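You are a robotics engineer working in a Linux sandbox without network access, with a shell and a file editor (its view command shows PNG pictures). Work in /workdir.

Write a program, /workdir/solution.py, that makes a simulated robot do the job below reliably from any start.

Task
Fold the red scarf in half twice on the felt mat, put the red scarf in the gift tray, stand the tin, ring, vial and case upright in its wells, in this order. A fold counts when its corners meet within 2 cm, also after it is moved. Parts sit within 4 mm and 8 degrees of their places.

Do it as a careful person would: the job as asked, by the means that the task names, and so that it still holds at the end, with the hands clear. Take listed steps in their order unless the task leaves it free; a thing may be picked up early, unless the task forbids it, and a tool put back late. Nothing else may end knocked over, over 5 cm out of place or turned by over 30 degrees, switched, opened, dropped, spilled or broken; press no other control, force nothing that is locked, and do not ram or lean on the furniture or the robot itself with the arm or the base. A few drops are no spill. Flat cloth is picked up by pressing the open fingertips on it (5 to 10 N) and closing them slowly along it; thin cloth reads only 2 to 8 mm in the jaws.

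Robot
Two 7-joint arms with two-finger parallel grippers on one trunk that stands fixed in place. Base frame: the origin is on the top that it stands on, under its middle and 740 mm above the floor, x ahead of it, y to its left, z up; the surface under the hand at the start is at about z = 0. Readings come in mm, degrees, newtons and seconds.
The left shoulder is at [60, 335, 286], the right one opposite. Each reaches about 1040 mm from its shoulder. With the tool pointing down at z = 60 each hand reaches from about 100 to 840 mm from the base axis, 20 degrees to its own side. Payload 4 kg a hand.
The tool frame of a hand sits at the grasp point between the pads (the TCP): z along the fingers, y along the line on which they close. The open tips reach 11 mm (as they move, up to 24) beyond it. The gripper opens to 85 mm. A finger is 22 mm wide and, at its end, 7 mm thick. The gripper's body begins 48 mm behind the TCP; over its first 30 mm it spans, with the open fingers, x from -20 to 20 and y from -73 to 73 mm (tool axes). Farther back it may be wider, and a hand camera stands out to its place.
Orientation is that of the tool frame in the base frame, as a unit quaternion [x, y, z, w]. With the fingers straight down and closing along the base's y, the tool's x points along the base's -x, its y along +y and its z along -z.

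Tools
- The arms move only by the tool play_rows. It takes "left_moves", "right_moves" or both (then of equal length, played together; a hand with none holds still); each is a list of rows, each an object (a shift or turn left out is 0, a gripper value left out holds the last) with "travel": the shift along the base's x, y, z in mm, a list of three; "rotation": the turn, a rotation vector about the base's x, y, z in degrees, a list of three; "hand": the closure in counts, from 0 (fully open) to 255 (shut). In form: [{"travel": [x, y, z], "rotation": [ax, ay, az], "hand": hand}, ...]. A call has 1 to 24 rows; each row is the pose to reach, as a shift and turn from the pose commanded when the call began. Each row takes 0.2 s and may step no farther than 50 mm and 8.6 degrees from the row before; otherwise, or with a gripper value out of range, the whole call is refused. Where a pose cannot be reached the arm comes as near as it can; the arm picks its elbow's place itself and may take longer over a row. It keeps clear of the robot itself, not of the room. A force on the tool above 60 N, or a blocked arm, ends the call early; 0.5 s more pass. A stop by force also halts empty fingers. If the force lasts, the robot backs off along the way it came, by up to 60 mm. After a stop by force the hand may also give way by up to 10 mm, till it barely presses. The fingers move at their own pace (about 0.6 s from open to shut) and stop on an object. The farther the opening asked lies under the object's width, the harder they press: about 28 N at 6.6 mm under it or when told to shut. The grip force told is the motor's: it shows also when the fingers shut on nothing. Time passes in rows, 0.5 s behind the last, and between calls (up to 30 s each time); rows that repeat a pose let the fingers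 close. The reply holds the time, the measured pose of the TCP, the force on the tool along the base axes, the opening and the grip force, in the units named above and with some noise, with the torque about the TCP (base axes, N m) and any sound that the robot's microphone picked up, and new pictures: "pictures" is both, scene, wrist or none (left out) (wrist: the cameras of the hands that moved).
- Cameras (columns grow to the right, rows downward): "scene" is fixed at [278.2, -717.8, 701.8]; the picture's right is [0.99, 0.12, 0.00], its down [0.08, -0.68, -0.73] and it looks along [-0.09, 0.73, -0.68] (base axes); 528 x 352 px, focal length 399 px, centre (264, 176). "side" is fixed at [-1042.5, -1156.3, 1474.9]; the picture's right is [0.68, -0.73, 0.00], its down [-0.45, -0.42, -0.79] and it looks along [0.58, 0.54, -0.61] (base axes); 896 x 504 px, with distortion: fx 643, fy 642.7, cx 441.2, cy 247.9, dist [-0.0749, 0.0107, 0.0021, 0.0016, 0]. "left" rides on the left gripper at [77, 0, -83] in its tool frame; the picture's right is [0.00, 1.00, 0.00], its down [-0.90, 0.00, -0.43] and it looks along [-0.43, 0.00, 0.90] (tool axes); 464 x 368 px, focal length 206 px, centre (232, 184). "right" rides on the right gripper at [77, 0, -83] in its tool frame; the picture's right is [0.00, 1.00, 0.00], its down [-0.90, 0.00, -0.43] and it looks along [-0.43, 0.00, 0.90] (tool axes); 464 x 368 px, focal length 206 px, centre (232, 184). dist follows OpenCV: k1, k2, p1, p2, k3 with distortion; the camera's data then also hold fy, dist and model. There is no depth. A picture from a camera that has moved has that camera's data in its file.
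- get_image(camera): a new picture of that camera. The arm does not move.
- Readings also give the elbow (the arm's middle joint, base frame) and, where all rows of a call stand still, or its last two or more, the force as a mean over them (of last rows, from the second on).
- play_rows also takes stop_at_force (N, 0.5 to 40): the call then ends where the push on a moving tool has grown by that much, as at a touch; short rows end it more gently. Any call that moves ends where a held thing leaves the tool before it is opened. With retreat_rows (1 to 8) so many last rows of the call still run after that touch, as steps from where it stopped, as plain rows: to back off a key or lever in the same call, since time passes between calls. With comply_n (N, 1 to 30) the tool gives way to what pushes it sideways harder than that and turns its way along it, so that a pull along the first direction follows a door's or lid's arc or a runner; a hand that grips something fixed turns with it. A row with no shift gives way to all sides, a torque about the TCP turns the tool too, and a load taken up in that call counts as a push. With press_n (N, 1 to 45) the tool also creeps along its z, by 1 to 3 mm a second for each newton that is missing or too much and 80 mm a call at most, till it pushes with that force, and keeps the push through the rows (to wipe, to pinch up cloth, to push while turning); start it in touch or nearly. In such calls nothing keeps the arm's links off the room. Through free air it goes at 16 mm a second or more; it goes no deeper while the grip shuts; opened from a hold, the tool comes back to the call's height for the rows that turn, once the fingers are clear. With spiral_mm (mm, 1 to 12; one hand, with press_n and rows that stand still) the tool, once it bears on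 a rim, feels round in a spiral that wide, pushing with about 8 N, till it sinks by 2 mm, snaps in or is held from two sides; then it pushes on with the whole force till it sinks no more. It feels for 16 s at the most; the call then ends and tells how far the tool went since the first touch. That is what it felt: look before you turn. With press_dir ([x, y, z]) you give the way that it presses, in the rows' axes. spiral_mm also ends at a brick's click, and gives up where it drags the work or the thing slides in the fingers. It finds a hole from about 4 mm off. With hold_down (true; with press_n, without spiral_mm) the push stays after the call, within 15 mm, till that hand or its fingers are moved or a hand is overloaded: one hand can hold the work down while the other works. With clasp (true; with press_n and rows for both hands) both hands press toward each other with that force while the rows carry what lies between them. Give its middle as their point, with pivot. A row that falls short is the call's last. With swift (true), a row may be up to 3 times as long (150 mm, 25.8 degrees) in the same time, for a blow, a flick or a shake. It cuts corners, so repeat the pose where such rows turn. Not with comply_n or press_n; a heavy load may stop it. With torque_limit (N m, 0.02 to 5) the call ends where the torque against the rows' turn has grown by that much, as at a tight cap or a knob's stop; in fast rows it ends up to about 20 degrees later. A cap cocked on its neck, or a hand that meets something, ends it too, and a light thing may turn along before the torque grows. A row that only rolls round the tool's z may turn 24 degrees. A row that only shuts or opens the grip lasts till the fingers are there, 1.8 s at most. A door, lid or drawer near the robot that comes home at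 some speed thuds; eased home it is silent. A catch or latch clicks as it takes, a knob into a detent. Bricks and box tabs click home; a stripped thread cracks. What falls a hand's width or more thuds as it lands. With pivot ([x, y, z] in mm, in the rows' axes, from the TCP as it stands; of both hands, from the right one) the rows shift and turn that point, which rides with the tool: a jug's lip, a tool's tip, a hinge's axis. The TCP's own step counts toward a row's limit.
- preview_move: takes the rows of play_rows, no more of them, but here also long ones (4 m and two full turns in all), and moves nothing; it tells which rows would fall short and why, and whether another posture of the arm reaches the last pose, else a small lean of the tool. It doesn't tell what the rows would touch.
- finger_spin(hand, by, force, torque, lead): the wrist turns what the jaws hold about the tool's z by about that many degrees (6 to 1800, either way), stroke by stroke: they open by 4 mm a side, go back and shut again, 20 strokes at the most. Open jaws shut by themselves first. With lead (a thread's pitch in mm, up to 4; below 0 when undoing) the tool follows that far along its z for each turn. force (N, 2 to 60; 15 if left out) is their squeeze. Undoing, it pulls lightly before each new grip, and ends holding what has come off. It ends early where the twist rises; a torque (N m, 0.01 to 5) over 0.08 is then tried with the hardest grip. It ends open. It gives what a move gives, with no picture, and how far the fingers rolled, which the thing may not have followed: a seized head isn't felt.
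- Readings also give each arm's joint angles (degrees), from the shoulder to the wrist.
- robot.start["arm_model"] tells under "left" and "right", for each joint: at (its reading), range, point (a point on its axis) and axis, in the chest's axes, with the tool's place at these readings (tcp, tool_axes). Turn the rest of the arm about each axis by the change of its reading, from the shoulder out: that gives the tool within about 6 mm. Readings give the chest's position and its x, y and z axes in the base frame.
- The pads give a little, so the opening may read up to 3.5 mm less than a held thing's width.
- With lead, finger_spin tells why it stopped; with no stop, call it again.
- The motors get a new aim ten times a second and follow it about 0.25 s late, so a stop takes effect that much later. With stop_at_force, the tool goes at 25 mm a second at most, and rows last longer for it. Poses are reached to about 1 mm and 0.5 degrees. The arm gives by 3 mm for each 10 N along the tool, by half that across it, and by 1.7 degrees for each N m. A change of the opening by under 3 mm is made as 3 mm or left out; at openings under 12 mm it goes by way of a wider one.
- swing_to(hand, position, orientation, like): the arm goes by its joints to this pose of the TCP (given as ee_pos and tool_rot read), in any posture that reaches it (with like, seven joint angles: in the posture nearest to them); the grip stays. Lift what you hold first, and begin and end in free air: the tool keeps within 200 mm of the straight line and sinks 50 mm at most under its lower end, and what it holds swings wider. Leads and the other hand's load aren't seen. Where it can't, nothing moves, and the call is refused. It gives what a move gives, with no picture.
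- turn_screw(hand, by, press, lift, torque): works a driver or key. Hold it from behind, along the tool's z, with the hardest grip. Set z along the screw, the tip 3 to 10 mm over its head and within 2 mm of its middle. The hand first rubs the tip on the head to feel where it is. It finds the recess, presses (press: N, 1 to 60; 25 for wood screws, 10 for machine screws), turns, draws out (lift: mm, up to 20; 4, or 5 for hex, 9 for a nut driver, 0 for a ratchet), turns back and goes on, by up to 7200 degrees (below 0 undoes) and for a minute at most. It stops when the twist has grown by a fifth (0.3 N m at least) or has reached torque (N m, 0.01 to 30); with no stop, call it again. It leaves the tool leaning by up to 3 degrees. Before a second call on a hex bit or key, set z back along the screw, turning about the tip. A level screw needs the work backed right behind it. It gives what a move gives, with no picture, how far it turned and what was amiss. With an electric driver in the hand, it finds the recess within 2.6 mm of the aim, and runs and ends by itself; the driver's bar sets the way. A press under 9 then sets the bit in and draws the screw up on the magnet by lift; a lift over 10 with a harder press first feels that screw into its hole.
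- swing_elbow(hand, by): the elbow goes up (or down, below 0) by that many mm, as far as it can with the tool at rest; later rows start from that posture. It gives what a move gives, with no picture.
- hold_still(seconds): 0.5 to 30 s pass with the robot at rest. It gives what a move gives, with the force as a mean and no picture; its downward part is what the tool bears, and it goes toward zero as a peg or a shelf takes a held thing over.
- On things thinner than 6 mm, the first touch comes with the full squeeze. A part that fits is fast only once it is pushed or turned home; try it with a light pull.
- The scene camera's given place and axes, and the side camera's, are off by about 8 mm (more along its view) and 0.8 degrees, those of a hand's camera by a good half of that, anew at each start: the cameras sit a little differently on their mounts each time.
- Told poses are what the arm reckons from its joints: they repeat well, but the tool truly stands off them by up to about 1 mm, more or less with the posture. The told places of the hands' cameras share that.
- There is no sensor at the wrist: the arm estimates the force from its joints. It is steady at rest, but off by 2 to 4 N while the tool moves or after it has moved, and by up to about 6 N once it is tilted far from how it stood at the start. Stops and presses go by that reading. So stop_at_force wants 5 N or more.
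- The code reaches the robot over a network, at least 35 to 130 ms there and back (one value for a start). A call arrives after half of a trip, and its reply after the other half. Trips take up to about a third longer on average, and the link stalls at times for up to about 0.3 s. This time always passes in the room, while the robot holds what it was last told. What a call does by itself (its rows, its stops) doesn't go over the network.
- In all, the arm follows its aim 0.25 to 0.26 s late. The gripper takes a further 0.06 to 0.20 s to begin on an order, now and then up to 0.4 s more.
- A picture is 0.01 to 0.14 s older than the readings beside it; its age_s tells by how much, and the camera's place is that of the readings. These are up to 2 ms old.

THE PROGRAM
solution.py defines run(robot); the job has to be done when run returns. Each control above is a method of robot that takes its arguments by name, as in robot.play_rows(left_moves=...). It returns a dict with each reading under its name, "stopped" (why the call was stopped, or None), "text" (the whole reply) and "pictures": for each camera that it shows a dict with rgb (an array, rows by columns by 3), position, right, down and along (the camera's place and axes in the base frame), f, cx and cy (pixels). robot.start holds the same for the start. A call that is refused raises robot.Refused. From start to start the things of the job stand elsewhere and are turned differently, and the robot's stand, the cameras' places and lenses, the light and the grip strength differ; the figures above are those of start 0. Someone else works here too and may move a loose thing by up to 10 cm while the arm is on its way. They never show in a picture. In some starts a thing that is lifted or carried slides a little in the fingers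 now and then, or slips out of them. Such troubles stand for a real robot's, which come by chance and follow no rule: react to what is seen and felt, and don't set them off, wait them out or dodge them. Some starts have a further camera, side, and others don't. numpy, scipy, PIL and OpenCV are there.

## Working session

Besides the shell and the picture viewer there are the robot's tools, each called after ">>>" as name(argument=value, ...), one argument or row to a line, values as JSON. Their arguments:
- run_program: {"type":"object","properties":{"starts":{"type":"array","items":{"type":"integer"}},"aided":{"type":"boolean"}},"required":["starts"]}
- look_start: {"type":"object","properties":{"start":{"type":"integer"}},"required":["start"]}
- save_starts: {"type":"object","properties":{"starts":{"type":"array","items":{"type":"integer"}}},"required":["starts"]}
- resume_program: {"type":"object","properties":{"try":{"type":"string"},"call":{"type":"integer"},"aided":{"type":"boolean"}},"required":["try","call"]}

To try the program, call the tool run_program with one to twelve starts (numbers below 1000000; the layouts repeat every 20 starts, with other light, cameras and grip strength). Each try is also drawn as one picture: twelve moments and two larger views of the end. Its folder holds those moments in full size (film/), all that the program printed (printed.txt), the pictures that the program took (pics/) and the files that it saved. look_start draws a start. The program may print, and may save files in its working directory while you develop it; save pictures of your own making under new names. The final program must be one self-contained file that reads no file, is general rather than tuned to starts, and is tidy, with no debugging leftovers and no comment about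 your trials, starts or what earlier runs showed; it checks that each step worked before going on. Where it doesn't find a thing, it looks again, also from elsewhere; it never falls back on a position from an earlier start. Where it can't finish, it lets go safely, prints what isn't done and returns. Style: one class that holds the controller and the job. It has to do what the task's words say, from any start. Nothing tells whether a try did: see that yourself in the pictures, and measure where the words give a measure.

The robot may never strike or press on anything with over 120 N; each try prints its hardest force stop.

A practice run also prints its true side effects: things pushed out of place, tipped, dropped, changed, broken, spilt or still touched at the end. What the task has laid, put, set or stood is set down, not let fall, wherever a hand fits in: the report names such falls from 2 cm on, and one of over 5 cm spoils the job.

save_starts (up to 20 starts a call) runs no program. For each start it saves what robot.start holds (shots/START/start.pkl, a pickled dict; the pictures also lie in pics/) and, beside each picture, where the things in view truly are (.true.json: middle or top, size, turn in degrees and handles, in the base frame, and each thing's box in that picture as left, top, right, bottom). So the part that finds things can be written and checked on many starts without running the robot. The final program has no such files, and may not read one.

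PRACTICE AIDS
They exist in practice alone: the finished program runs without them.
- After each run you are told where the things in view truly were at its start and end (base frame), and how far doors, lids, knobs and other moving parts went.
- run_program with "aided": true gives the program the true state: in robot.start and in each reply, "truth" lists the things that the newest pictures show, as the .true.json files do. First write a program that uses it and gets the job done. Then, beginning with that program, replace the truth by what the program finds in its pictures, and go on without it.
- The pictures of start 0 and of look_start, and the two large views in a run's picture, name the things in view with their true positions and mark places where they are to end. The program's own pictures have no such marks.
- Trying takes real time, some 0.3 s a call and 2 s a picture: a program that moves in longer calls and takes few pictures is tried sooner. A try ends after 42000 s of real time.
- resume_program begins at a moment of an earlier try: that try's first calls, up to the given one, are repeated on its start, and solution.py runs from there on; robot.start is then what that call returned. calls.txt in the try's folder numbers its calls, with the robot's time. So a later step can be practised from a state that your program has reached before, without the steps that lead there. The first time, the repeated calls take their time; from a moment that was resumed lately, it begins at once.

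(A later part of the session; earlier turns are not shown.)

```bash
cd /workdir && sed -n 176,187p dev/p1_motion.py; sed -n 1,32p dev/p3_cloth.py | head -5; cat dev/p2_vision.py
```

```text
        """A view from a pose in free air, or None where the hand does not get there."""
        if self.travel(side, *self.leaning(side, np.r_[point, z], yaw), grip=85.0):
            return self.look(side)
        return None

    def park(self, side):
        """Takes a hand up and over to its own side of the scarf."""
        sign = SIDES[side]
        aside = sign * max(335.0, sign * self.scarf[side][1] + 200.0)
        if not self.travel(side, *self.leaning(side, [350.0, aside, 360.0], 180.0), grip=85.0):
            raise RuntimeError(f"the {side} hand cannot get out of the way")

    # ------------------------------------------------------------------ finding the work

    def survey(self):
        """Finds the scarf and the tray, and learns from the scarf's hem how each camera sits on its hand."""
        self.grip(SIDES, 0, 0)
    # ------------------------------------------------------------------ pictures

    @staticmethod
    def develop(picture):
        """A view: the picture's tones and the camera as the arm tells it."""
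        rgb = np.asarray(picture["rgb"], np.float32)
        logs = np.log(cv2.GaussianBlur(rgb, (0, 0), 0.6) + 6)
        return {"tones": np.dstack([logs.mean(2), logs[..., 0] - logs[..., 1], logs[..., 2] - logs[..., 1]]),
                "redness": rgb[..., 0] - rgb[..., 1],
                "told": (np.array(picture["position"], float),
                         np.array([picture[k] for k in ("right", "down", "along")], float).T),
                "f": picture["f"], "centre": np.array([picture["cx"], picture["cy"]]) - 0.5}

    @staticmethod
    def mounted(view, mount):
        """The view with its camera corrected by a shift and a turn on its mount."""
        eye, axes = view["told"]
        return dict(view, eye=eye + axes @ mount[:3], axes=axes @ Rot.from_rotvec(np.radians(mount[3:])).as_matrix())

    def look(self, side):
        reply = self.rows({side: [{}]}, pictures="wrist")
        return self.mounted(self.develop(reply["pictures"][side]), self.mount[side])

    @staticmethod
    def project(view, points):
        local = (points - view["eye"]) @ view["axes"]
        return view["f"] * local[..., :2] / np.maximum(local[..., 2:], 1e-3) + view["centre"]

    @staticmethod
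    def ground(view, pixels, z):
        """Where the rays through these pixels meet the level z; rays that do not go down end far away."""
        rays = np.c_[(pixels - view["centre"]) / view["f"], np.ones(len(pixels))] @ view["axes"].T
        return view["eye"][:2] + rays[:, :2] * (z - view["eye"][2]) / np.minimum(rays[:, 2:], -1e-3)

    @staticmethod
    def sample(image, pixels):
        """Values between the pixels; NaN outside the picture."""
        if image.ndim == 3:
            return np.stack([Job.sample(image[..., k], pixels) for k in range(3)], -1)
        return map_coordinates(image, [pixels[..., 1], pixels[..., 0]], order=1, cval=np.nan)

    @staticmethod
    def heading(angle):
        return np.array([np.cos(np.radians(angle)), np.sin(np.radians(angle))])

    @staticmethod
    def bearing(vector):
        return float(np.degrees(np.arctan2(vector[1], vector[0])))

    @staticmethod
    def turned(vectors, angle):
        c, s = Job.heading(angle)
        return np.asarray(vectors, float) @ np.array([[c, s], [-s, c]])

    # ------------------------------------------------------------------ seeing the scarf

    @staticmethod
    def cloth(view):
        """Mask of the largest red patch, with the dots of its pattern filled."""
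        tones = view["tones"]
        red = ((tones[..., 1] > 0.65) & (tones[..., 2] > -0.25)).astype(np.uint8)
        red = cv2.morphologyEx(red, cv2.MORPH_CLOSE, np.ones((9, 9), np.uint8))
        patches = cv2.findContours(red, cv2.RETR_EXTERNAL, cv2.CHAIN_APPROX_NONE)[0]
        mask = np.zeros_like(red)
        if patches:
            cv2.drawContours(mask, [max(patches, key=cv2.contourArea)], 0, 1, -1)
        return mask

    def hem(self, view):
        """Pixels, to a fraction, at which the scarf borders on the mat."""
        contours = cv2.findContours(self.cloth(view), cv2.RETR_EXTERNAL, cv2.CHAIN_APPROX_NONE)[0]
        if not contours or len(contours[0]) < 40:
            return np.empty((0, 2))
        border = contours[0][:, 0].astype(float)
        along = np.roll(border, -4, 0) - np.roll(border, 4, 0)
        outward = np.c_[-along[:, 1], along[:, 0]] / np.maximum(np.linalg.norm(along, axis=1), 1e-6)[:, None]
        probes = border[:, None] + np.arange(-3, 3.01, 0.5)[:, None] * outward[:, None]
        redness, tones = self.sample(view["redness"], probes), self.sample(view["tones"], probes)
        inner, outer = redness[:, :3].max(1), redness[:, -1]
        on_mat = ((tones[:, -1, 0] > tones[:, 0, 0] - 0.35) & (tones[:, -1, 1] < 0.25) & (tones[:, -1, 2] > -0.35)
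                  & (inner - outer > 20))
        share = np.clip((redness - outer[:, None]) / np.maximum(inner - outer, 1)[:, None], 0, 1)
        return (border + (0.5 * share[:, 3:].sum(1) - 1.75)[:, None] * outward)[on_mat]

    def flat_scarf(self, views):
        """Rough middle and angle of the flat scarf, or None unless all of it shows."""
        points = np.vstack([self.ground(v, self.hem(v), MAT) for v in views]).astype(np.float32)
        if len(points) < 100:
            return None
        middle, size, angle = cv2.minAreaRect(points)
        if np.abs(np.array(size) - SCARF).max() > 30:
            return None
        return np.r_[middle, (angle + 45) % 90 - 45]

    def calibrate(self, views, square):
        """Finds the camera's mount and the scarf's square that agree best with its hem in all views."""
        hems = [self.hem(v)[::2] for v in views]

        def misfit(x):
            points = np.vstack([self.ground(self.mounted(v, x[:6]), h, MAT) for v, h in zip(views, hems)])
            return np.r_[np.abs(self.turned(points - x[6:8], -x[8])).max(1) - x[9] / 2, x[:3] / 5, x[3:6] / 0.5]

        rough = least_squares(misfit, np.r_[np.zeros(6), square, SCARF], loss="soft_l1", f_scale=5)
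        fine = least_squares(misfit, rough.x, loss="cauchy", f_scale=0.6)
        errors = np.split(np.abs(fine.fun[:-6]), np.cumsum([len(h) for h in hems])[:-1])
        return fine.x[:6], fine.x[6:9], max(np.percentile(e, 70) for e in errors if len(e))

    # ------------------------------------------------------------------ seeing rigid things
    # A thing is drawn as edge points: place, direction, and the mix of tones that rises by 1 to the right of it.

    @staticmethod
    def arc(radius, z, rise, middle=(0.0, 0.0), toward=0.0, span=360.0, count=32):
        angles = np.radians(toward + ((np.arange(count) + 0.5) / count - 0.5) * span)
        c, s = np.cos(angles), np.sin(angles)
        return np.c_[middle[0] + radius * c, middle[1] + radius * s, np.full(count, z), -s, c, np.zeros(count),
                     np.tile(rise, (count, 1))]

    @staticmethod
    def stroke(start, end, rise, count=8):
        start, span = np.array(start, float), np.subtract(end, start)
        return np.c_[start + np.linspace(0.14, 0.86, count)[:, None] * span,
                     np.tile(np.r_[span / np.linalg.norm(span), rise], (count, 1))]

    def flanks(self, radius, height, toward, rise):
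        """The two sides of an upright cylinder that is seen from this bearing; the tones rise inward."""
        flank = radius * self.heading(toward + 90)
        return np.vstack([self.stroke(np.r_[flank, height], np.r_[flank, 0], rise, 6),
                          self.stroke(np.r_[-flank, 0], np.r_[-flank, height], rise, 6)])

    def square(self, side, z, rises, middle=(0.0, 0.0)):
        corners = [np.r_[self.heading(90 * k - 45) * side / 2 ** 0.5 + middle, z] for k in range(5)]
        return np.vstack([self.stroke(a, b, rise, 10) for a, b, rise in zip(corners, corners[1:], rises)])

    def drawing(self, name, eye):
        """The edges of a thing, in its own frame, that a camera at eye sees."""
        if name == "tin":
            return np.vstack([self.arc(24.1, 25.0, -BLUE / 0.13 - LIGHT / 0.3), self.arc(20.5, 25.0, -RED / 0.08)])
        near = self.bearing(eye)
        if name == "ring":
            return np.vstack([self.arc(10.55, 26.3, LIGHT / 0.3, count=24), self.flanks(16.2, 25, near, (RED - BLUE) / 0.1),
                              self.arc(15.2, 1.0, (BLUE - RED) / 0.15, toward=near, span=170, count=12),
                              self.arc(16.2, 25.0, (BLUE - RED) / 0.08, toward=near + 180, span=170, count=6)])
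        if name == "vial":
            return np.vstack([self.arc(8.6, 31.3, (-RED - 0.2 * LIGHT) / 0.2, toward=near, span=130, count=16),
                              self.arc(9.85, 41.4, -LIGHT / 0.15, toward=near, span=170, count=12),
                              self.flanks(11.1, 30, near, -(RED + 0.2 * LIGHT) / 0.15)])
        if name == "case":
            walls = [eye[:2] @ self.heading(90 * k) > 22 + 0.05 * eye[2] for k in range(4)]
            return self.square(44.0, 29.0, [-LIGHT / 0.3 if shows else (RED - BLUE) / 0.35 for shows in walls])
        edges = [self.stroke((106, 41.4, INSERT_TOP), (-106, 41.4, INSERT_TOP), (LIGHT - RED) / 0.3, 24)]
        for part, (width, _, place) in PARTS.items():
            if part in self.done:
                seat = np.r_[place, 0, WELL_FLOOR, np.zeros(6)]
                edges.append(self.drawing(part, eye - seat[:3]) + seat)
            elif part == self.astray:
                continue
            elif part == "case":
                edges.append(self.square(width + 2, INSERT_TOP, [LIGHT / 0.12] * 4, (place, 0)))
            else:
                edges.append(self.arc(width / 2 + 1, INSERT_TOP, LIGHT / 0.12, (place, 0)))
        return np.vstack(edges)

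    @staticmethod
    def attitude(pose):
        return Rot.from_euler("zyx", pose[:2:-1], degrees=True)

    def seen_edges(self, view, name, pose):
        return self.drawing(name, self.attitude(pose).inv().apply(view["eye"] - pose[:3]))

    def imaged(self, view, edges, pose):
        """Pixels of the edge points of a thing at this pose, and the normals there."""
        turn = self.attitude(pose).as_matrix().T
        points = edges[:, :3] @ turn + pose[:3]
        pixels = self.project(view, points)
        along = self.project(view, points + 0.5 * edges[:, 3:6] @ turn) - pixels
        return pixels, np.c_[-along[:, 1], along[:, 0]] / np.maximum(np.linalg.norm(along, axis=1), 1e-9)[:, None]

    def contrast(self, view, edges, pixels, normals):
        step = self.sample(view["tones"], pixels + normals) - self.sample(view["tones"], pixels - normals)
        return np.nan_to_num((step * edges[:, 6:]).sum(-1))

    def snap(self, view, name, pose, reach):
        """Slides a thing's drawing over the picture by up to reach pixels; gives the best pose and its support."""
        edges = self.seen_edges(view, name, pose)
        pixels, normals = self.imaged(view, edges, pose)
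        grid = np.arange(-reach, reach + 0.1, max(1.0, reach / 8))
        shifts = np.stack(np.meshgrid(grid, grid), -1).reshape(-1, 2)
        support = np.clip(self.contrast(view, edges, pixels + shifts[:, None], normals), -1, 1).mean(1)
        level = pose[2] + edges[:, 2].mean()
        anchor = self.project(view, np.r_[pose[:2], level])
        place = self.ground(view, anchor + shifts[[support.argmax()]], level)[0]
        return np.r_[place, pose[2:]], support.max()

    def fit(self, views, name, pose, free=None, reaches=(4, 2)):
        """Draws a thing onto the nearest edges in the views; gives its pose and the share of it that shows."""
        pose = np.array(pose, float)
        free = list(free or ((0, 1, 5) if name in ("case", "insert") else (0, 1)))
        for reach in reaches:
            matches = []
            for view in views:
                edges = self.seen_edges(view, name, pose)
                pixels, normals = self.imaged(view, edges, pose)
                steps = np.arange(-reach - 0.5, reach + 0.51, 0.5)
                rise = self.contrast(view, edges, pixels + steps[:, None, None] * normals, normals)
                best = (rise * np.exp(-0.5 * (steps[:, None] / reach) ** 2))[1:-1].argmax(0) + 1
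                before, peak, after = (rise[best + k, np.arange(len(best))] for k in (-1, 0, 1))
                nudge = np.clip(0.25 * (after - before) / np.maximum(2 * peak - before - after, 1e-6), -0.5, 0.5)
                matches.append((view, edges, pixels + (steps[best] + nudge)[:, None] * normals, normals,
                                np.sqrt(np.clip(peak, 0, 1))))

            def misfit(change, start=pose, matches=matches):
                trial = start.copy()
                trial[free] += change
                return np.concatenate([((self.imaged(v, e, trial)[0] - found) * n).sum(1) * weight
                                       for v, e, found, n, weight in matches] + [change / 100])

            pose[free] += least_squares(misfit, np.zeros(len(free)), loss="cauchy", f_scale=reach / 5).x
        rises = [self.contrast(v, e, *self.imaged(v, e, pose)) for v, e, *_ in matches]
        return pose, float(np.clip(np.concatenate(rises), -1, 1).mean())

    def find_insert(self, view):
        """Pose of the purple insert, its y toward the tray's bay, or None."""
        tones = view["tones"]
        purple = ((tones[..., 1] > 0.17) & (tones[..., 1] < 0.55) & (tones[..., 2] > 0.11)).astype(np.uint8)
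        purple = cv2.morphologyEx(purple, cv2.MORPH_OPEN, np.ones((3, 3), np.uint8))
        for patch in cv2.findContours(purple, cv2.RETR_EXTERNAL, cv2.CHAIN_APPROX_NONE)[0]:
            points = self.ground(view, patch[:, 0].astype(float), INSERT_TOP).astype(np.float32)
            middle, size, angle = cv2.minAreaRect(points)
            if 180 < max(size) < 230 and 50 < min(size) < 100:
                angle += 90 * (size[1] > size[0])
                starts = [self.snap(view, "insert", np.r_[middle, 0, 0, 0, (a + 180) % 360 - 180], 8)[0]
                          for a in (angle, angle + 180)]
                pose, support = max((self.fit([view], "insert", p) for p in starts), key=lambda found: found[1])
                if support > 0.35:
                    return pose
        return None

    def in_tray_frame(self, point):
        return self.turned(point[:2] - self.insert[:2], -self.insert[5])

    def on_table(self, place):
        """Whether a part could stand here: round the tray, clear of it and of the robot's posts."""
        x, y = self.in_tray_frame(place)
        return (abs(x) < 450 and -300 < y < 260 and not (abs(x) < 115 and -50 < y < 262)
                and min(np.linalg.norm(place - post[:2]) for post in (self.chest, self.shoulder["right"])) > 60)

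    def blobs(self, view, name, level):
        """Places, on this level, of the patches that have a part's colour and size; the clearest first."""
        tone, size, _, reds, blues = CUES[name]
        size *= view["f"] / (view["eye"][2] - level)
        cue = (view["tones"] @ tone).astype(np.float32)
        peaks = cv2.GaussianBlur(cue, (0, 0), 0.5 * size) - cv2.GaussianBlur(cue, (0, 0), 1.2 * size)
        _, red, blue = cv2.split(cv2.GaussianBlur(view["tones"], (0, 0), 1.0))
        tinted = (reds[0] < red) & (red < reds[1]) & (blues[0] < blue) & (blue < blues[1])
        rows, columns = np.nonzero((peaks == maximum_filter(peaks, 7)) & (peaks > 0.02) & tinted)
        return self.ground(view, np.c_[columns, rows][np.argsort(-peaks[rows, columns])].astype(float), level)

    def find_part(self, view, name, allowed):
        """Pose and support of the likeliest upright part at the places on the table that are allowed."""
        reach = round(12 * view["f"] / (view["eye"][2] - CUES[name][2]))
        yaws = range(0, 90, 10) if name == "case" else (0,)
        places = [place for place in self.blobs(view, name, CUES[name][2]) if self.on_table(place) and allowed(place)]
        starts = [self.snap(view, name, np.r_[place, 0, 0, 0, yaw], reach)
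                  for place in places[:36 // len(yaws)] for yaw in yaws]
        fits = [self.fit([view], name, pose) for pose, _ in sorted(starts, key=lambda start: -start[1])[:3]]
        return max(fits, key=lambda found: found[1], default=(None, 0.0))
```

```bash
cd /workdir && cat dev/p4_parts.py; cat dev/wrap.py; cat dev/full_wrapper.py; cat dev/exp11.py
```

```text
    # ------------------------------------------------------------------ handling the parts

    def well(self, name):
        return self.insert[:2] + self.turned([PARTS[name][2], 0], self.insert[5])

    def study_wells(self):
        """Measures the insert from two sides and notes which parts stand in their wells. Gives the views."""
        for _ in range(3):
            self.rise("right", 130.0)
            above = self.within("right", self.insert[:2] + self.turned([10, 0], self.insert[5]), 240, 640)
            views = [self.view_from("right", above, 130.0, yaw + self.insert[5]) for yaw in (270, 180)]
            if all(views):
                pose, support = self.fit(views, "insert", self.snap(views[0], "insert", self.insert, 12)[0])
                if support > 0.45:
                    self.insert = pose
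                    seated = [name for name in PARTS if name in self.done + [self.astray] and self.seated(name, views)]
                    self.done = [step for step in self.done if step not in PARTS] + seated
                    return views
            self.find_tray()
        raise RuntimeError("the wells cannot be made out")

    def seated(self, name, views):
        """Whether a part stands on the floor of its well."""
        home = np.r_[self.well(name), WELL_FLOOR, 0, 0, self.insert[5]]
        pose, support = self.fit(views, name, home, free=(0, 1, 2), reaches=(4, 3, 2))
        self.report(name, home, pose, support)
        return support > 0.6 and np.linalg.norm(pose[:2] - home[:2]) < 3.5 and pose[2] < WELL_FLOOR + 3.6

    def report(self, *args):
        pass

    def search(self, name, mistaken):
        """Looks at the table round the tray, from one place after the other, until the part seems to show."""
        def fresh(place):
            return all(np.linalg.norm(place - other) > 25 for other in mistaken)

        self.rise("right", 200.0)
        best = LIKELY
        for offset in ((120, -70), (-60, -110), (260, -110), (60, 90), (-200, -80), (330, 60)):
            point = self.within("right", self.insert[:2] + self.turned(offset, self.insert[5]), 320, 600)
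            view = np.linalg.norm(point) > 230 and self.view_from(
                "right", point, 330.0, 180.0 + self.bearing(point - self.shoulder["right"][:2]))
            if not view:
                continue
            for other in PARTS:
                if other not in self.done:
                    pose, support = self.find_part(view, other, fresh)
                    if support > (best if other == name else SURE[other] + 0.1):
                        self.loose[other], best = pose, support if other == name else best
            if best > SURE[name] + 0.1:
                break
        return name in self.loose

    def holding(self, name, foot, yaw, tilt):
        """The pose of the hand that holds a part with its foot here: the fingers leave its lowest 10 mm free."""
        rot = self.tool(yaw, tilt)
        c, s = self.heading(abs(tilt))
        return foot + (10.5 + 11 * s + 8 * c) * UP - (self.tip(PARTS[name][0]) - 8) * rot.apply(UP), rot

    def crowding(self, name, pos, rot):
        """How near the open hand comes to the other parts, the tray and the robot's own posts; 0 when clear."""
        half = PARTS[name][0] / 2 + OPEN_BY / 2 + 4
        balls = np.array([[x, s * half, 14, 5] for x in (-7, 7) for s in (-1, 1)]
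                         + [[0, s * 55, -62, 24] for s in (-1, 1)] + [[84, s * 12, -86, 16] for s in (-1, 1)], float)
        spots = pos + rot.apply(balls[:, :3])
        posts = [(pose[:2], PARTS[other][0] * (0.7 if other == "case" else 0.5), PARTS[other][1])
                 for other, pose in self.loose.items() if other != name]
        posts += [(self.shoulder["right"][:2], 55, 400), (self.chest[:2], 60, 900)]
        gaps = [np.maximum(np.linalg.norm(spots[:, :2] - place, axis=1) - radius, spots[:, 2] - top)
                for place, radius, top in posts]
        x, y = self.turned(spots[:, :2] - self.insert[:2], -self.insert[5]).T
        gaps.append(np.max([np.abs(x) - 109, np.abs(y - 107) - 150, spots[:, 2] - 30], 0))
        return float(np.clip(10 + balls[:, 3] - np.min(gaps, 0), 0, None).sum())

    def plan(self, name, pose, ruled_out):
        """Yaw at the part, yaw at the well and the tilt kept between them, so that the part stays upright."""
        def awkward(foot, yaw, tilt):
            pos, rot = self.holding(name, foot, yaw, tilt)
            twist = (yaw - self.bearing(self.wrist("right", pos, rot))) % 360
            return 10 * (self.strain("right", pos, rot) + max(0, abs(twist - 180) - 160))

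        seat = np.r_[self.well(name), WELL_FLOOR]
        plans = []
        for tilt in range(0, 37, 3):
            drop = min((self.insert[5] + a for a in (180, 0)), key=lambda yaw: awkward(seat, yaw, tilt))
            for yaw in (pose[5] + np.arange(0, 360, 90) if name == "case" else np.arange(0, 360, 15)):
                if all(abs((yaw - other + 180) % 360 - 180) > 20 for other in ruled_out):
                    cost = (tilt + awkward(seat, drop, tilt) + awkward(pose[:3], yaw, tilt)
                            + 3 * self.crowding(name, *self.holding(name, pose[:3], yaw, tilt))
                            + 6 * abs(self.heading(yaw - self.insert[5])[0]) + 0.01 * abs(yaw % 360 - 200))
                    plans.append((cost, yaw, drop, tilt))
        if not plans:
            raise RuntimeError(f"the hand cannot get at the {name}")
        return min(plans)[1:]

    def approach(self, name):
        """Comes down over a part, look by look, following it if it is moved. Gives the grasp that fits, or None."""
        mistaken, ruled_out, plan, planned, level = [], [], None, None, 0
        for _ in range(24):
            if name not in self.loose and not self.search(name, mistaken):
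                return None
            pose = self.loose[name]
            if plan is None or np.linalg.norm(pose[:2] - planned[:2]) > 8:
                plan, planned, level = self.plan(name, pose, ruled_out), pose, 0
            yaw, drop, tilt = plan
            yaw += (pose[5] - planned[5] + 45) % 90 - 45
            pos, rot = self.holding(name, pose[:3], yaw, tilt)
            if level == len(HOVERS):
                return pose, yaw, drop, tilt
            self.rise("right", pos[2] + HOVERS[level])
            if not self.travel("right", pos + HOVERS[level] * UP, rot, grip=PARTS[name][0] + OPEN_BY):
                ruled_out.append(yaw)
                plan = None
                continue
            seen, support = self.find_part(self.look("right"), name, lambda place: np.linalg.norm(place - pose[:2]) < 130)
            self.report(name, pose, seen, support)
            if support < SURE[name]:
                mistaken += [pose[:2]] * (level == 0)
                del self.loose[name]
                plan, ruled_out = None, []
                continue
            self.loose[name] = seen
            level += np.linalg.norm(seen[:2] - pose[:2]) < (8 if level == 0 else 2.5)
        return None

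    def holds(self, name):
        return abs(self.width("right") - PARTS[name][0] + 1.5) < 3.5 and self.now["right_grip_force"] > 6

    def in_hand(self, name, foot, turn):
        """Measures how far the held part has slid down. Gives its foot in the tool's frame; None if gone or askew."""
        view, rot = self.look("right"), self.ori("right")
        if not self.holds(name):
            return None
        expected = np.r_[self.pos("right") + rot.apply(foot), 0, 0, self.bearing(rot.apply([0, 1, 0])) + turn]
        pose, support = max((self.fit([view], name, expected - [0, 0, slid, 0, 0, 0], free=(2,))
                             for slid in (0, 4, 8, 12)), key=lambda found: found[1])
        self.report(name, expected, pose, support)
        return rot.inv().apply(pose[:3] - self.pos("right")) if support > 0.3 else None

    def set_down(self):
        """Lowers the hand until what it holds, or a finger, bears on something, and lets go."""
        if self.now["right_grip_force"] > 6 and self.width("right") > 10:
            self.move({"right": [np.r_[self.pos("right")[:2], 22.0]]}, step=4.0, stop_at_force=6.0)
        self.grip(["right"], self.width("right") + 7)
        self.move({"right": [self.pos("right") + 30 * UP]}, step=10.0)

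    def pick(self, name, pose, yaw, tilt):
        """Grips a part and lifts it. Gives its foot in the tool's frame, or None."""
        width = PARTS[name][0]
        pos, rot = self.holding(name, pose[:3], yaw, tilt)
        self.move({"right": [(pos + (HOVERS[-1] - 4) * UP, rot)]})
        if self.move({"right": [(pos, rot)]}, step=6.0, stop_at_force=8.0):
            self.grip(["right"], width - np.interp(self.strength["right"], (20, 32), (9, 2)))
            if self.holds(name):
                foot = self.ori("right").inv().apply(pose[:3] - self.pos("right")) * (1, 0, 1)
                self.move({"right": [pos + CARRY * UP]}, step=12.0)
                held = self.in_hand(name, foot, 0.0)
                if held is not None and np.linalg.norm(held - foot) < 4:
                    return foot
                self.set_down()
        self.grip(["right"], width + OPEN_BY)
        return None

    def carry(self, name, foot, place, rot):
        """Takes the held part over a place, as low as the things on its way allow. Tells whether it arrives."""
        way = np.array([pos[:2] for pos, _ in self.orbit("right", np.r_[place, CARRY] - rot.apply(foot), rot, 20.0)])
        tops = [CARRY - 12]
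        for other, (width, height, _) in PARTS.items():
            at = self.well(other) if other in self.done else self.loose.get(other, way[0])[:2]
            if other != name and np.linalg.norm(way - at, axis=1).min() < 0.7 * (width + PARTS[name][0]) + 15:
                tops.append(height + WELL_FLOOR * (other in self.done))
        goal = np.r_[place, max(tops) + 12] - rot.apply(foot)
        self.rise("right", goal[2])
        return self.move({"right": self.orbit("right", goal, rot, 20.0)}) and self.holds(name)

    def seat(self, name, foot, rot):
        """Sets the part that is held over its well into it, and lets go."""
        def hand(z):
            return np.r_[self.well(name), z] - rot.apply(foot), rot

        self.move({"right": [hand(INSERT_TOP + 20)]}, step=12.0)
        held = self.in_hand(name, foot, 0.0)
        if held is not None and np.linalg.norm(held - foot) > 3:
            foot = held
        if self.holds(name):
            self.move({"right": [hand(INSERT_TOP + 6)]}, step=12.0)
            self.move({"right": [hand(WELL_FLOOR - 1.5)]}, step=2.0, stop_at_force=6.0)
        if self.holds(name) and self.pos("right")[2] > hand(INSERT_TOP - 3)[0][2]:
            self.rows({"right": [{}] * 3}, press_n=10.0, press_dir=[0, 0, -1], spiral_mm=4.0)
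        clear = np.r_[self.turned([0, max(0.0, PARTS[name][0] - 32) / 9], self.insert[5]), 0.5]     # of the tray's wall
        self.rows({"right": [{"hand": self.counts(PARTS[name][0] + 5), "travel": clear.tolist()}] * 3})
        self.move({"right": [self.pos("right") + 36 * UP]}, step=9.0)

    def stand(self, name, views):
        """One try at standing a part in its well."""
        grasp = self.approach(name)
        if grasp is None:
            raise RuntimeError(f"the {name} is not in sight")
        pose, yaw, drop, tilt = grasp
        foot = self.pick(name, pose, yaw, tilt)
        if foot is None:
            return
        self.astray, rot = name, self.tool(drop, tilt)
        del self.loose[name]
        if self.carry(name, foot, self.well(name), rot):
            self.seat(name, foot, rot)
        else:
            self.set_down()

    def stand_parts(self):
        for _ in range(14):
            views = self.study_wells()
            waiting = [name for name in PARTS if name not in self.done]
            if not waiting:
                return
            self.stand(waiting[0], views)
        raise RuntimeError("the parts do not stay in their wells")

    # ------------------------------------------------------------------ the job

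    def let_go(self):
        """Sets down whatever a hand still holds, opens the jaws and lifts the hands."""
        for side in SIDES:
            try:
                if self.now[side + "_grip_force"] > 5 and self.width(side) > 0.25:
                    self.move({side: [np.r_[self.pos(side)[:2], 30.0]]}, step=10.0, stop_at_force=8.0)
                self.grip([side], min(85.0, self.width(side) + 25))
                self.rise(side, 200.0)
            except self.robot.Refused as refusal:
                print(f"The {side} hand could not be cleared: {refusal}")

    def work(self):
        try:
            self.survey()
            crease, angle = self.fold_once()
            self.done.append("first fold")
            corner = self.fold_again(crease, angle)
            self.done.append("second fold")
            self.stow_scarf(corner, angle)
            self.done.append("scarf in the tray")
            self.stand_parts()
            self.rise("right", 220.0)
            print("The scarf lies folded in the tray and the four parts stand in their wells.")
        except (RuntimeError, self.robot.Refused) as trouble:
            self.let_go()
            missing = [step for step in ("first fold", "second fold", "scarf in the tray", *PARTS)
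                       if step not in self.done]
            print(f"Stopped: {trouble}. Not done: {', '.join(missing)}.")


def run(robot):
    Job(robot).work()
"""Logging subclass for practice runs; the truth is only written down, never used."""
import os,time,pickle,sys,traceback,numpy as np
from PIL import Image
import core
from core import *
_f=open('log.txt','w')
def log(*a): _f.write(' '.join(str(x) for x in a)+'\n'); _f.flush()
import re
START=int((re.findall(r'start(\d+)',os.getcwd()) or [0])[-1])
def ri(v): return str(np.round(np.array(v,float)).astype(int).tolist()).replace(' ','')
def r1(v): return str(np.round(np.array(v,float),1).tolist()).replace(' ','')
NAMES=dict(tin='hair pin tin',ring='wooden scarf ring',vial='glitter vial',case='brooch case')
SKIP={'call','rows','follow','move','press','grip','travel','round_shoulder','swing','rise','view_from','look','carry_cloth','<listcomp>','<dictcomp>','<genexpr>'}
class W(Job):
    n=0
    def __init__(s,robot):
        super().__init__(robot); s.truth={}; s.note(robot.start); s.last={}
    def note(s,o):
        for x in o.get('truth',[]) or []: s.truth[x['name']+('_top' if 'top' in x else '')]=dict(x,n=s.n)
    def tag(s):
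        f=sys._getframe(2)
        while f.f_code.co_name in SKIP: f=f.f_back
        return f.f_code.co_name
    def call(s,name,**k):
        t=time.time(); s.n+=1; tag=s.tag()
        try: o=super().call(name,**k)
        except s.robot.Refused as e:
            log(f'[{s.n} {tag} {name}] REFUSED',e); raise
        line=f"[{s.n} {tag} {name.replace('play_rows','')}] r{time.time()-t:.0f} t={o.get('clock')}"
        for h in SIDES:
            if h+'_moves' in k or k.get('hand')==h: line+=f" {h[0]}{r1(o[h+'_ee_pos'])} F{ri(o[h+'_contact_force'])} w{o[h+'_width']} g{o[h+'_grip_force']:.0f} q{ri(o[h+'_joint angles'])}"
        s.note(o)
        for x in o.get('truth',[]) or []:
            if x['name']=='red scarf': d=f" S{ri(x['own_corners'])} top{x['top_z']:.0f} op{x['lies_open']}"
            elif x['name'] in NAMES.values() or (x['name']=='gift tray' and 'centre' in x): d=f" {x['name'].split()[-1]}{ri(x['centre'])}y{x['yaw']:.0f}t{x['tilt']:.0f}"
            else: continue
            if s.last.get(x['name'])!=d: line+=d; s.last[x['name']]=d
        log(line,*[l for l in o['text'].split('\n') if not l.startswith(('clock','left_','right_','chest','left joints allow','right joints allow','left mean','right mean','picture'))])
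        for cam,p in (o.get('pictures') or {}).items():
            f=f'v{s.n:03d}_{tag}_{cam}'; Image.fromarray(np.asarray(p['rgb'],np.uint8)).save(f+'.png')
            pickle.dump({**{a:b for a,b in p.items() if a!='rgb'},'ee':o.get(cam+'_ee_pos'),'rot':o.get(cam+'_tool_rot'),'w':o.get(cam+'_width'),'truth':s.truth,'mount':s.mount.get(cam),'insert':s.insert,'done':list(s.done),'astray':s.astray},open(f+'.pkl','wb'))
        return o
    def corners(s): return np.array(s.truth['red scarf']['own_corners']) if 'red scarf' in s.truth else None
    def spread(s,name,ref=None):
        C=s.corners()
        if C is None: return
        t=s.truth['red scarf']; D=max(np.linalg.norm(C[i]-C[j]) for i in range(4) for j in range(i))
        log('R',name,ri(C[:,:2]-(C[:,:2].mean(0) if ref is None else ref)),'z',ri(C[:,2]),'max',round(D),'top',round(t['top_z']),'op',t['lies_open'])
    def study_scarf(s,side,views):
        super().study_scarf(side,views); log('R scarf',side,r1(s.scarf[side]),'mount',r1(s.mount[side]))
    def ridge(s,h,o):
        r=super().ridge(h,o); log('R ridge',h,round(r,1),s.width(h)); return r
    def pinch(s,spots,*a):
        log('R var',s.strength['left'],s.strength['right']); super().pinch(spots,*a); log('R pinch',[s.width(h) for h in spots],'g',[s.now[h+'_grip_force'] for h in spots])
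    def left_behind(s,spot):
        r=super().left_behind(spot); s.spread(f'lifted {int(r)} w{s.width("right")}'); return r
    def report_bay(s,x,y): log('R bay',ri([x.min(),x.max(),y.min()-BAY,y.max()-BAY]))
    def cloth_only(s):
        try:
            s.survey(); O,a=s.fold_once(); s.stow_scarf(s.fold_again(O,a),a)
        except (RuntimeError,s.robot.Refused) as e: s.let_go(); print(e)
    def fold_once(s):
        O,a=super().fold_once(); C=s.corners()
        if C is not None: log('R lay1',ri(C[:,:2]-O),'d',ri((C[0]-C[3])[:2]),ri((C[1]-C[2])[:2]))
        return O,a
    def flip_shift(s,far,near,*a):
        r=super().flip_shift(far,near,*a); log('R seen',r1(far),r1(near),'shift',r1(r)); return r
    def fold_again(s,*a):
        r=super().fold_again(*a); s.spread('flip',r); return r
    def stow_scarf(s,*a):
        try: super().stow_scarf(*a)
        finally: s.spread('tray')
    def study_wells(s):
        v=super().study_wells(); tr=s.truth.get('gift tray'); out=[]
        for name in PARTS:
            t=s.truth.get(NAMES[name])
            if t and tr and (name in s.done or name==s.astray): out.append(f"{name}{'+' if name in s.done else '-'}{ri(np.array(t['centre'])-np.r_[tr['centre'][:2]+s.turned([PARTS[name][2],-107],tr['yaw']+90),8+PARTS[name][1]/2])}t{t['tilt']:.0f}")
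        log('R wells',r1(s.insert[[0,1,5]]),*out); return v
    def plan(s,name,*a):
        r=super().plan(name,*a); log('R plan',name,ri(a[0][:2]),ri(r)); return r
    def report(s,name,expected,pose,support):
        t=s.truth.get(NAMES[name])
        log('R',sys._getframe(1).f_code.co_name,name,'seen',r1((pose-expected)[:3]) if pose is not None else None,round(support,2),*(['true',r1(np.array(t['centre'])-[0,0,PARTS[name][1]/2]-expected[:3]),'tilt',t['tilt']] if t else []))
    def let_go(s):
        log('R FAIL',traceback.format_exc().strip().split('\n')[-1]); super().let_go()
    def parts_only(s):
        try:
            s.survey(); s.stand_parts()
            s.rise('right',220.)
        except (RuntimeError,s.robot.Refused) as e: s.let_go(); print(e)
import sys; sys.path.insert(0,'/workdir/dev')
from wrap import *
def run(robot): W(robot).work()
from exp8 import *
class G(W):
    def setup(s):
        C=s.corners(); s.c=np.array([C[:,0].max(),C[:,1].min()]); s.u=s.heading(135)
    def P(s,run,w=64,roll=8,dz=0.): return s.blade(s.c,135.,run,w,roll,dz)
    def free(s,pts,step=4.,name=''):
        rows=[]
        for a,b in zip(pts,pts[1:]):
            rows+=list(np.linspace(a,b,max(1,int(np.ceil((np.abs(np.subtract(b,a))/(step,8,3,step)).max())))+1)[1:])
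        here,back=s.pos('right'),s.ori('right').inv()
        if hasattr(s,'cmd'): here,back=s.cmd[0],s.cmd[1].inv()
        s.rows({'right':[{'hand':s.counts(q[1]),'travel':(s.P(*q)[0]-here).tolist(),'rotation':np.degrees((s.P(*q)[1]*back).as_rotvec()).tolist()} for q in rows]},**({'pictures':'wrist'} if name else {}))
        s.cmd=s.P(*rows[-1])
        if name: state(s,s.c,name+str(ri(s.now['right_contact_force'])))
    def land(s,a):
        s.travel('right',*s.P(*a[:3],35),grip=a[1]); s.move({'right':[s.P(*a[:3],3)]},step=14.)
    def push(s,pts,force,name=''):
        s.plough(s.c,135.,pts,force)
        if name: s.look('right'); state(s,s.c,name)
    def finish(s):
        s.shut(['right']); spot=s.pos('right')
        s.move({'right':[spot+np.r_[s.u*run,up] for run,up in ((3,15),(20,40),(55,55))]},step=15.); s.left_behind(135.)
def ride(s,roll=3.5,w=84):
    s.setup(); s.land((-8,w,roll))
    s.free([(-8,w,roll,3),(-8,w,roll,-1),(16,w,roll,-1)],name='in')
    s.free([(16,w,roll,-1),(24,w,roll,1.5)],name='up1')
    s.free([(24,w,roll,1.5),(32,w,roll,4)],name='up2')
    s.free([(32,w,roll,4),(40,w-8,6,-1)],name='down')
    s.push([(40,w-8,6),(74,32,8),(94,12,0),(100,6,0)],10.,'close'); s.finish()
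def blow(s,roll=8,w=64,runup=50,end=48,swift=False,dz=-1.5):
    s.setup(); s.land((-runup,w,roll)); s.free([(-runup,w,roll,3),(-runup,w,roll,dz)])
    stops=[end] if swift else [end-49,end]
    s.rows({'right':[{'travel':np.r_[s.u*(r+runup),0].tolist()} for r in stops+[end]]},pictures='wrist',**({'swift':True} if swift else {})); state(s,s.c,'blow'+str(ri(s.now['right_contact_force'])))
    s.push([(end,w,roll),(74,32,8),(94,12,0),(100,6,0)],10.,'close'); s.finish()
```

```bash
cd /workdir && cat dev/exp8.py | head -80; ls runs | sed -n 1,400p | grep -E "^(12[0-6]|14[89]|15)" | tr '\n' ' '; cat lg.py
```

```text
from exp7 import *
def state(s,corner,name):
    inward=s.heading(135); side=s.heading(225)
    R=s.ori('right'); w=s.width('right'); y=R.apply([0,1,0]); y*=np.sign(y[:2]@inward)
    face=s.pos('right')+R.apply(UP)*s.tip(w)-y*w/2; C=s.corners()
    log('R',name,'run',round((face[:2]-corner)@inward),'w',round(w),'r',round(np.degrees(np.arcsin(y[2])),1),'z',round(face[2],1),'a',ri((C[:,:2]-face[:2])@inward),'l',ri((C[:,:2]-face[:2])@side),'z',r1(C[:,2]),'top',round(s.truth['red scarf']['top_z']))
def script(s,segs,name='',steps=(6,6,7,8,3),corner=None):
    """segs: first (run,w,roll); then (force,[stations]) pressed, or ('hop',lift,station,force)"""
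    if corner is None: corner=s.corners()[0,:2]-REL[START]
    inward=s.heading(135); side=s.heading(225)
    S=lambda r: np.array((*(corner+r[0]*inward+(r[3] if len(r)>3 else 0)*side),135.+(r[4] if len(r)>4 else 0),r[1],r[2]))
    a=S(segs[0]); start,rot=s.blade(a[:2],*a[2:]); s.rise('right',60.)
    log('R',START,name)
    s.travel('right',start+35*UP,rot,grip=a[3]); s.move({'right':[(start+1.5*UP,rot)]}); s.press({'right':[{}]*5},segs[1][0])
    for seg in segs[1:]:
        start,rot=s.blade(a[:2],*a[2:])
        if seg[0]=='hop':
            b=S(seg[2]); pos,turn=s.blade(b[:2],*b[2:]); here=s.pos('right'); R=s.ori('right')
            up=np.array([0,0,seg[1]]); d=pos-start; rv=np.degrees((turn*rot.inv()).as_rotvec())
            s.rows({'right':[{'travel':up.tolist()}]*2+[{'travel':(up+d*f).tolist(),'rotation':(rv*f).tolist()} for f in (.5,1,1)]})
            s.rows({'right':[{}]*6},press_n=seg[3],press_dir=[0,0,-1],pictures='wrist'); a=b; state(s,corner,'hop'); continue
        if seg[0]=='step':   # ('step',depth,w,roll,force)
            R=s.ori('right'); w=s.width('right'); y=R.apply([0,1,0]); y*=np.sign(y[:2]@inward)
            run=((s.pos('right')+R.apply(UP)*s.tip(w)-y*w/2)[:2]-corner)@inward
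            a=S((run+seg[1],seg[2],seg[3])); pos,turn=s.blade(a[:2],*a[2:]); back=s.blade(*(lambda b:(b[:2],*b[2:]))(S((run-2,seg[2],seg[3]))))[0]
            s.move({'right':[(back+2*UP,turn),back+12*UP,pos+12*UP,pos+3*UP]},step=6.)
            s.rows({'right':[{}]*6},press_n=seg[4],press_dir=[0,0,-1],pictures='wrist'); state(s,corner,'step'); continue
        if seg[0]=='hover':
            z0=s.pos('right')[2]; b=S(seg[2]); pos,turn=s.blade(b[:2],*b[2:]); d=pos-start
            s.rows({'right':[{'travel':[0,0,0.3*seg[4]+seg[1]]}]*2}); e=z0+seg[1]-s.pos('right')[2]
            s.rows({'right':[{'travel':[0,0,e]}]+[{'travel':(d*f+[0,0,e]).tolist()} for f in (0,.5,1)]},pictures='wrist'); state(s,corner,'hover e%.1f h%.1f'%(e,s.pos('right')[2]-z0))
            s.rows({'right':[{}]*6},press_n=seg[3],press_dir=[0,0,-1],pictures='wrist'); a=b; state(s,corner,'down'); continue
        rows=[]
        for r in seg[1]:
            b=S(r)
            for q in np.linspace(a,b,max(1,int(np.ceil((np.abs(b-a)/(steps if len(seg)<3 else (seg[2]*.7072,)*2+steps[2:])).max())))+1)[1:]:
                pos,turn=s.blade(q[:2],*q[2:]); rows.append({'hand':s.counts(q[3]),'travel':(pos-start).tolist(),'rotation':np.degrees((turn*rot.inv()).as_rotvec()).tolist()})
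            a=b
        s.rows({'right':rows},press_n=seg[0],press_dir=[0,0,-1],pictures='wrist'); state(s,corner,'F%d'%seg[0])
    s.shut(['right']); spot=s.pos('right')
    s.move({'right':[spot+np.r_[inward*run,up] for run,up in ((3,15),(20,40),(55,55))]},step=15.); s.left_behind(spot)
import sys,re,glob
run=sys.argv[1]; pat=sys.argv[2] if len(sys.argv)>2 else '.'; only=sys.argv[3:] 
for f in sorted(glob.glob(f'runs/{run}_start*/log.txt'),key=lambda f:int(f.split('start')[1].split('/')[0])):
    st=f.split('start')[1].split('/')[0]
    if only and st not in only: continue
    print('==',st)
    for l in open(f):
        if re.search(pat,l): print(re.sub(r' r\d+ t=[\d.]+','',re.sub(r' q\[[^\]]*\]','',l.rstrip()))[:330])
```

```bash
cd /workdir && ls -d runs/12[0-6]* runs/11[89]*; for r in 120 121 122 123 124 125 126; do python3 lg.py $r '^R'; done; grep -n "REL" dev/exp7.py
```

```text
runs/118_start49
runs/119_start49
runs/120_start49
runs/121_start49
runs/122_start51
runs/123_start52
runs/124_start560
runs/125_start560
runs/126_start560
== 49
R 49 A
R F7 run 9 w 86 r 14.8 z 4.3 a [1,-1,-1,0] l [-5,-3,1,4] z [5.0,3.0,3.0,5.0] top 29
R F20 run 6 w 86 r 4.1 z 2.1 a [4,2,2,4] l [-5,-2,1,4] z [4.0,3.0,3.0,4.0] top 30
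R F20 run 31 w 86 r 3.7 z 3.2 a [1,-1,-1,1] l [-6,-3,1,4] z [6.0,3.0,3.0,4.0] top 30
R F14 run 62 w 40 r 6.5 z 4.9 a [1,-2,-1,2] l [-7,-2,1,4] z [9.0,3.0,3.0,5.0] top 44
R F12 run 99 w 5 r -0.4 z 4.8 a [1,0,-1,1] l [-7,-3,1,5] z [11.0,4.0,4.0,6.0] top 45
R lifted 0 w2.9 [[4,5],[2,0],[0,-2],[-5,-4]] z [60,53,53,55] max 14 top 94 op 0.14
== 49
R 49 B
R F10 run 5 w 66 r 18.3 z 5.5 a [1,0,-1,3] l [-5,-2,1,5] z [5.0,3.0,3.0,4.0] top 29
R hop run 14 w 68 r 18.9 z -6.2 a [13,11,13,13] l [-5,-2,1,5] z [7.0,3.0,4.0,7.0] top 30
R F18 run 38 w 68 r 19.6 z -13.9 a [17,5,23,17] l [-5,-2,3,5] z [11.0,3.0,11.0,10.0] top 36
R F14 run 67 w 50 r 12.3 z -5.6 a [7,3,20,4] l [-11,-2,4,-2] z [27.0,3.0,11.0,24.0] top 50
R F12 run 100 w 2 r -0.8 z 4.8 a [-8,-30,1,1] l [-28,-3,2,-2] z [37.0,3.0,9.0,25.0] top 45
R lifted 1 w1.9 [[5,32],[42,-50],[-25,8],[-23,10]] z [85,3,58,74] max 122 top 92 op 0.22
== 51
R 51 A
R F7 run 8 w 86 r 15.0 z 4.2 a [0,1,-1,-1] l [-6,4,7,-1] z [4.0,3.0,4.0,4.0] top 29
R F20 run 6 w 86 r 4.1 z 2.3 a [3,3,2,2] l [-7,4,7,-2] z [4.0,3.0,3.0,3.0] top 29
R F20 run 29 w 86 r 3.6 z 3.2 a [2,0,0,-1] l [-7,4,6,-1] z [5.0,3.0,3.0,3.0] top 30
R F14 run 61 w 39 r 6.3 z 4.6 a [2,0,-1,-1] l [-7,5,7,-1] z [6.0,3.0,3.0,3.0] top 41
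R F12 run 99 w 7 r -0.3 z 4.5 a [1,1,0,0] l [-7,5,7,-2] z [6.0,4.0,4.0,4.0] top 47
R lifted 0 w2.4 [[5,6],[-3,-2],[-4,-4],[2,2]] z [56,54,54,54] max 14 top 96 op 0.15
== 52
R 52 A
R F7 run 8 w 86 r 15.1 z 4.5 a [0,-1,0,0] l [2,-7,-5,3] z [5.0,3.0,3.0,4.0] top 29
R F20 run 6 w 86 r 4.2 z 2.7 a [3,2,2,2] l [1,-6,-4,3] z [4.0,3.0,3.0,3.0] top 29
R F20 run 30 w 86 r 3.8 z 3.7 a [1,-1,-1,-1] l [1,-6,-4,3] z [4.0,3.0,3.0,3.0] top 30
R F14 run 61 w 38 r 6.4 z 5.1 a [1,-1,0,1] l [2,-6,-4,4] z [5.0,3.0,3.0,3.0] top 46
R F12 run 100 w 5 r -0.2 z 4.9 a [1,2,1,1] l [1,-6,-4,4] z [6.0,4.0,4.0,4.0] top 49
R lifted 0 w2.5 [[-2,-2],[3,4],[2,2],[-4,-4]] z [54,53,53,53] max 11 top 97 op 0.13
== 560
R 560 A
R F7 run 7 w 86 r 14.9 z 4.2 a [0,-1,-1,-1] l [1,-2,3,0] z [5.0,3.0,3.0,3.0] top 26
R F20 run 6 w 86 r 4.6 z 2.8 a [3,1,1,1] l [1,-2,2,0] z [4.0,3.0,3.0,3.0] top 26
R F20 run 31 w 86 r 4.2 z 3.7 a [0,-1,-1,0] l [1,-2,2,0] z [4.0,3.0,3.0,3.0] top 28
R F14 run 61 w 38 r 6.2 z 5.1 a [1,0,0,0] l [1,-1,3,0] z [4.0,3.0,3.0,3.0] top 29
R F12 run 90 w 5 r -1.5 z 5.4 a [1,-18,0,0] l [0,-2,3,0] z [6.0,3.0,4.0,5.0] top 33
R lifted 1 w2.0 [[-26,24],[34,-29],[18,-20],[-26,24]] z [56,3,10,54] max 97 top 82 op 0.22
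== 560
R 560 C2.3
R F7 run 7 w 86 r 8.3 z 3.6 a [0,0,0,0] l [0,-2,2,-1] z [5.0,3.0,4.0,4.0] top 26
R hover e1.5 h1.2 run 15 w 85 r 9.3 z 4.0 a [1,-1,1,0] l [0,-3,1,-1] z [5.0,3.0,3.0,3.0] top 26
R down run 10 w 87 r 7.6 z 1.5 a [5,5,5,5] l [0,-3,0,-2] z [5.0,3.0,3.0,3.0] top 26
R F18 run 27 w 86 r 6.8 z 3.8 a [0,-1,0,-1] l [1,-2,1,-1] z [5.0,3.0,3.0,3.0] top 28
R F14 run 57 w 42 r 7.6 z 5.4 a [1,-1,2,1] l [0,-3,0,-2] z [6.0,3.0,4.0,4.0] top 41
R F12 run 97 w 8 r -0.0 z 4.8 a [2,-3,2,2] l [0,-2,1,0] z [7.0,3.0,5.0,5.0] top 42
R lifted 1 w2.4 [[-14,14],[42,-40],[-15,13],[-14,14]] z [56,4,54,54] max 94 top 91 op 0.21
== 560
R 560 C1.5
R F7 run 6 w 86 r 8.0 z 3.6 a [0,0,0,1] l [1,-2,2,0] z [5.0,3.0,3.0,4.0] top 26
R hover e0.8 h0.8 run 14 w 85 r 8.6 z 3.9 a [0,0,0,0] l [1,-2,3,0] z [5.0,3.0,3.0,3.0] top 26
R down run 9 w 87 r 7.3 z 1.7 a [5,4,5,4] l [1,-2,3,1] z [5.0,3.0,3.0,3.0] top 26
R F18 run 28 w 86 r 6.7 z 3.8 a [1,-1,1,1] l [1,-2,2,0] z [5.0,3.0,4.0,4.0] top 29
R F14 run 60 w 40 r 7.7 z 5.2 a [2,-1,5,3] l [0,-2,2,0] z [8.0,3.0,5.0,7.0] top 43
R F12 run 101 w 2 r -0.2 z 5.1 a [0,-18,1,0] l [0,-1,2,0] z [8.0,3.0,7.0,8.0] top 43
R lifted 1 w2.4 [[-15,14],[46,-42],[-16,13],[-15,14]] z [55,3,54,55] max 98 top 88 op 0.21
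32:REL={31:(2,13),560:(-2,3),44:(0,7),49:(1,7),51:(1,9),52:(-3,1)}
35:    corner=s.corners()[0,:2]-REL[START]; inward=s.heading(135); side=s.heading(225)
42:    corner=s.corners()[0,:2]-REL[START]; inward=s.heading(135); side=s.heading(225)
```

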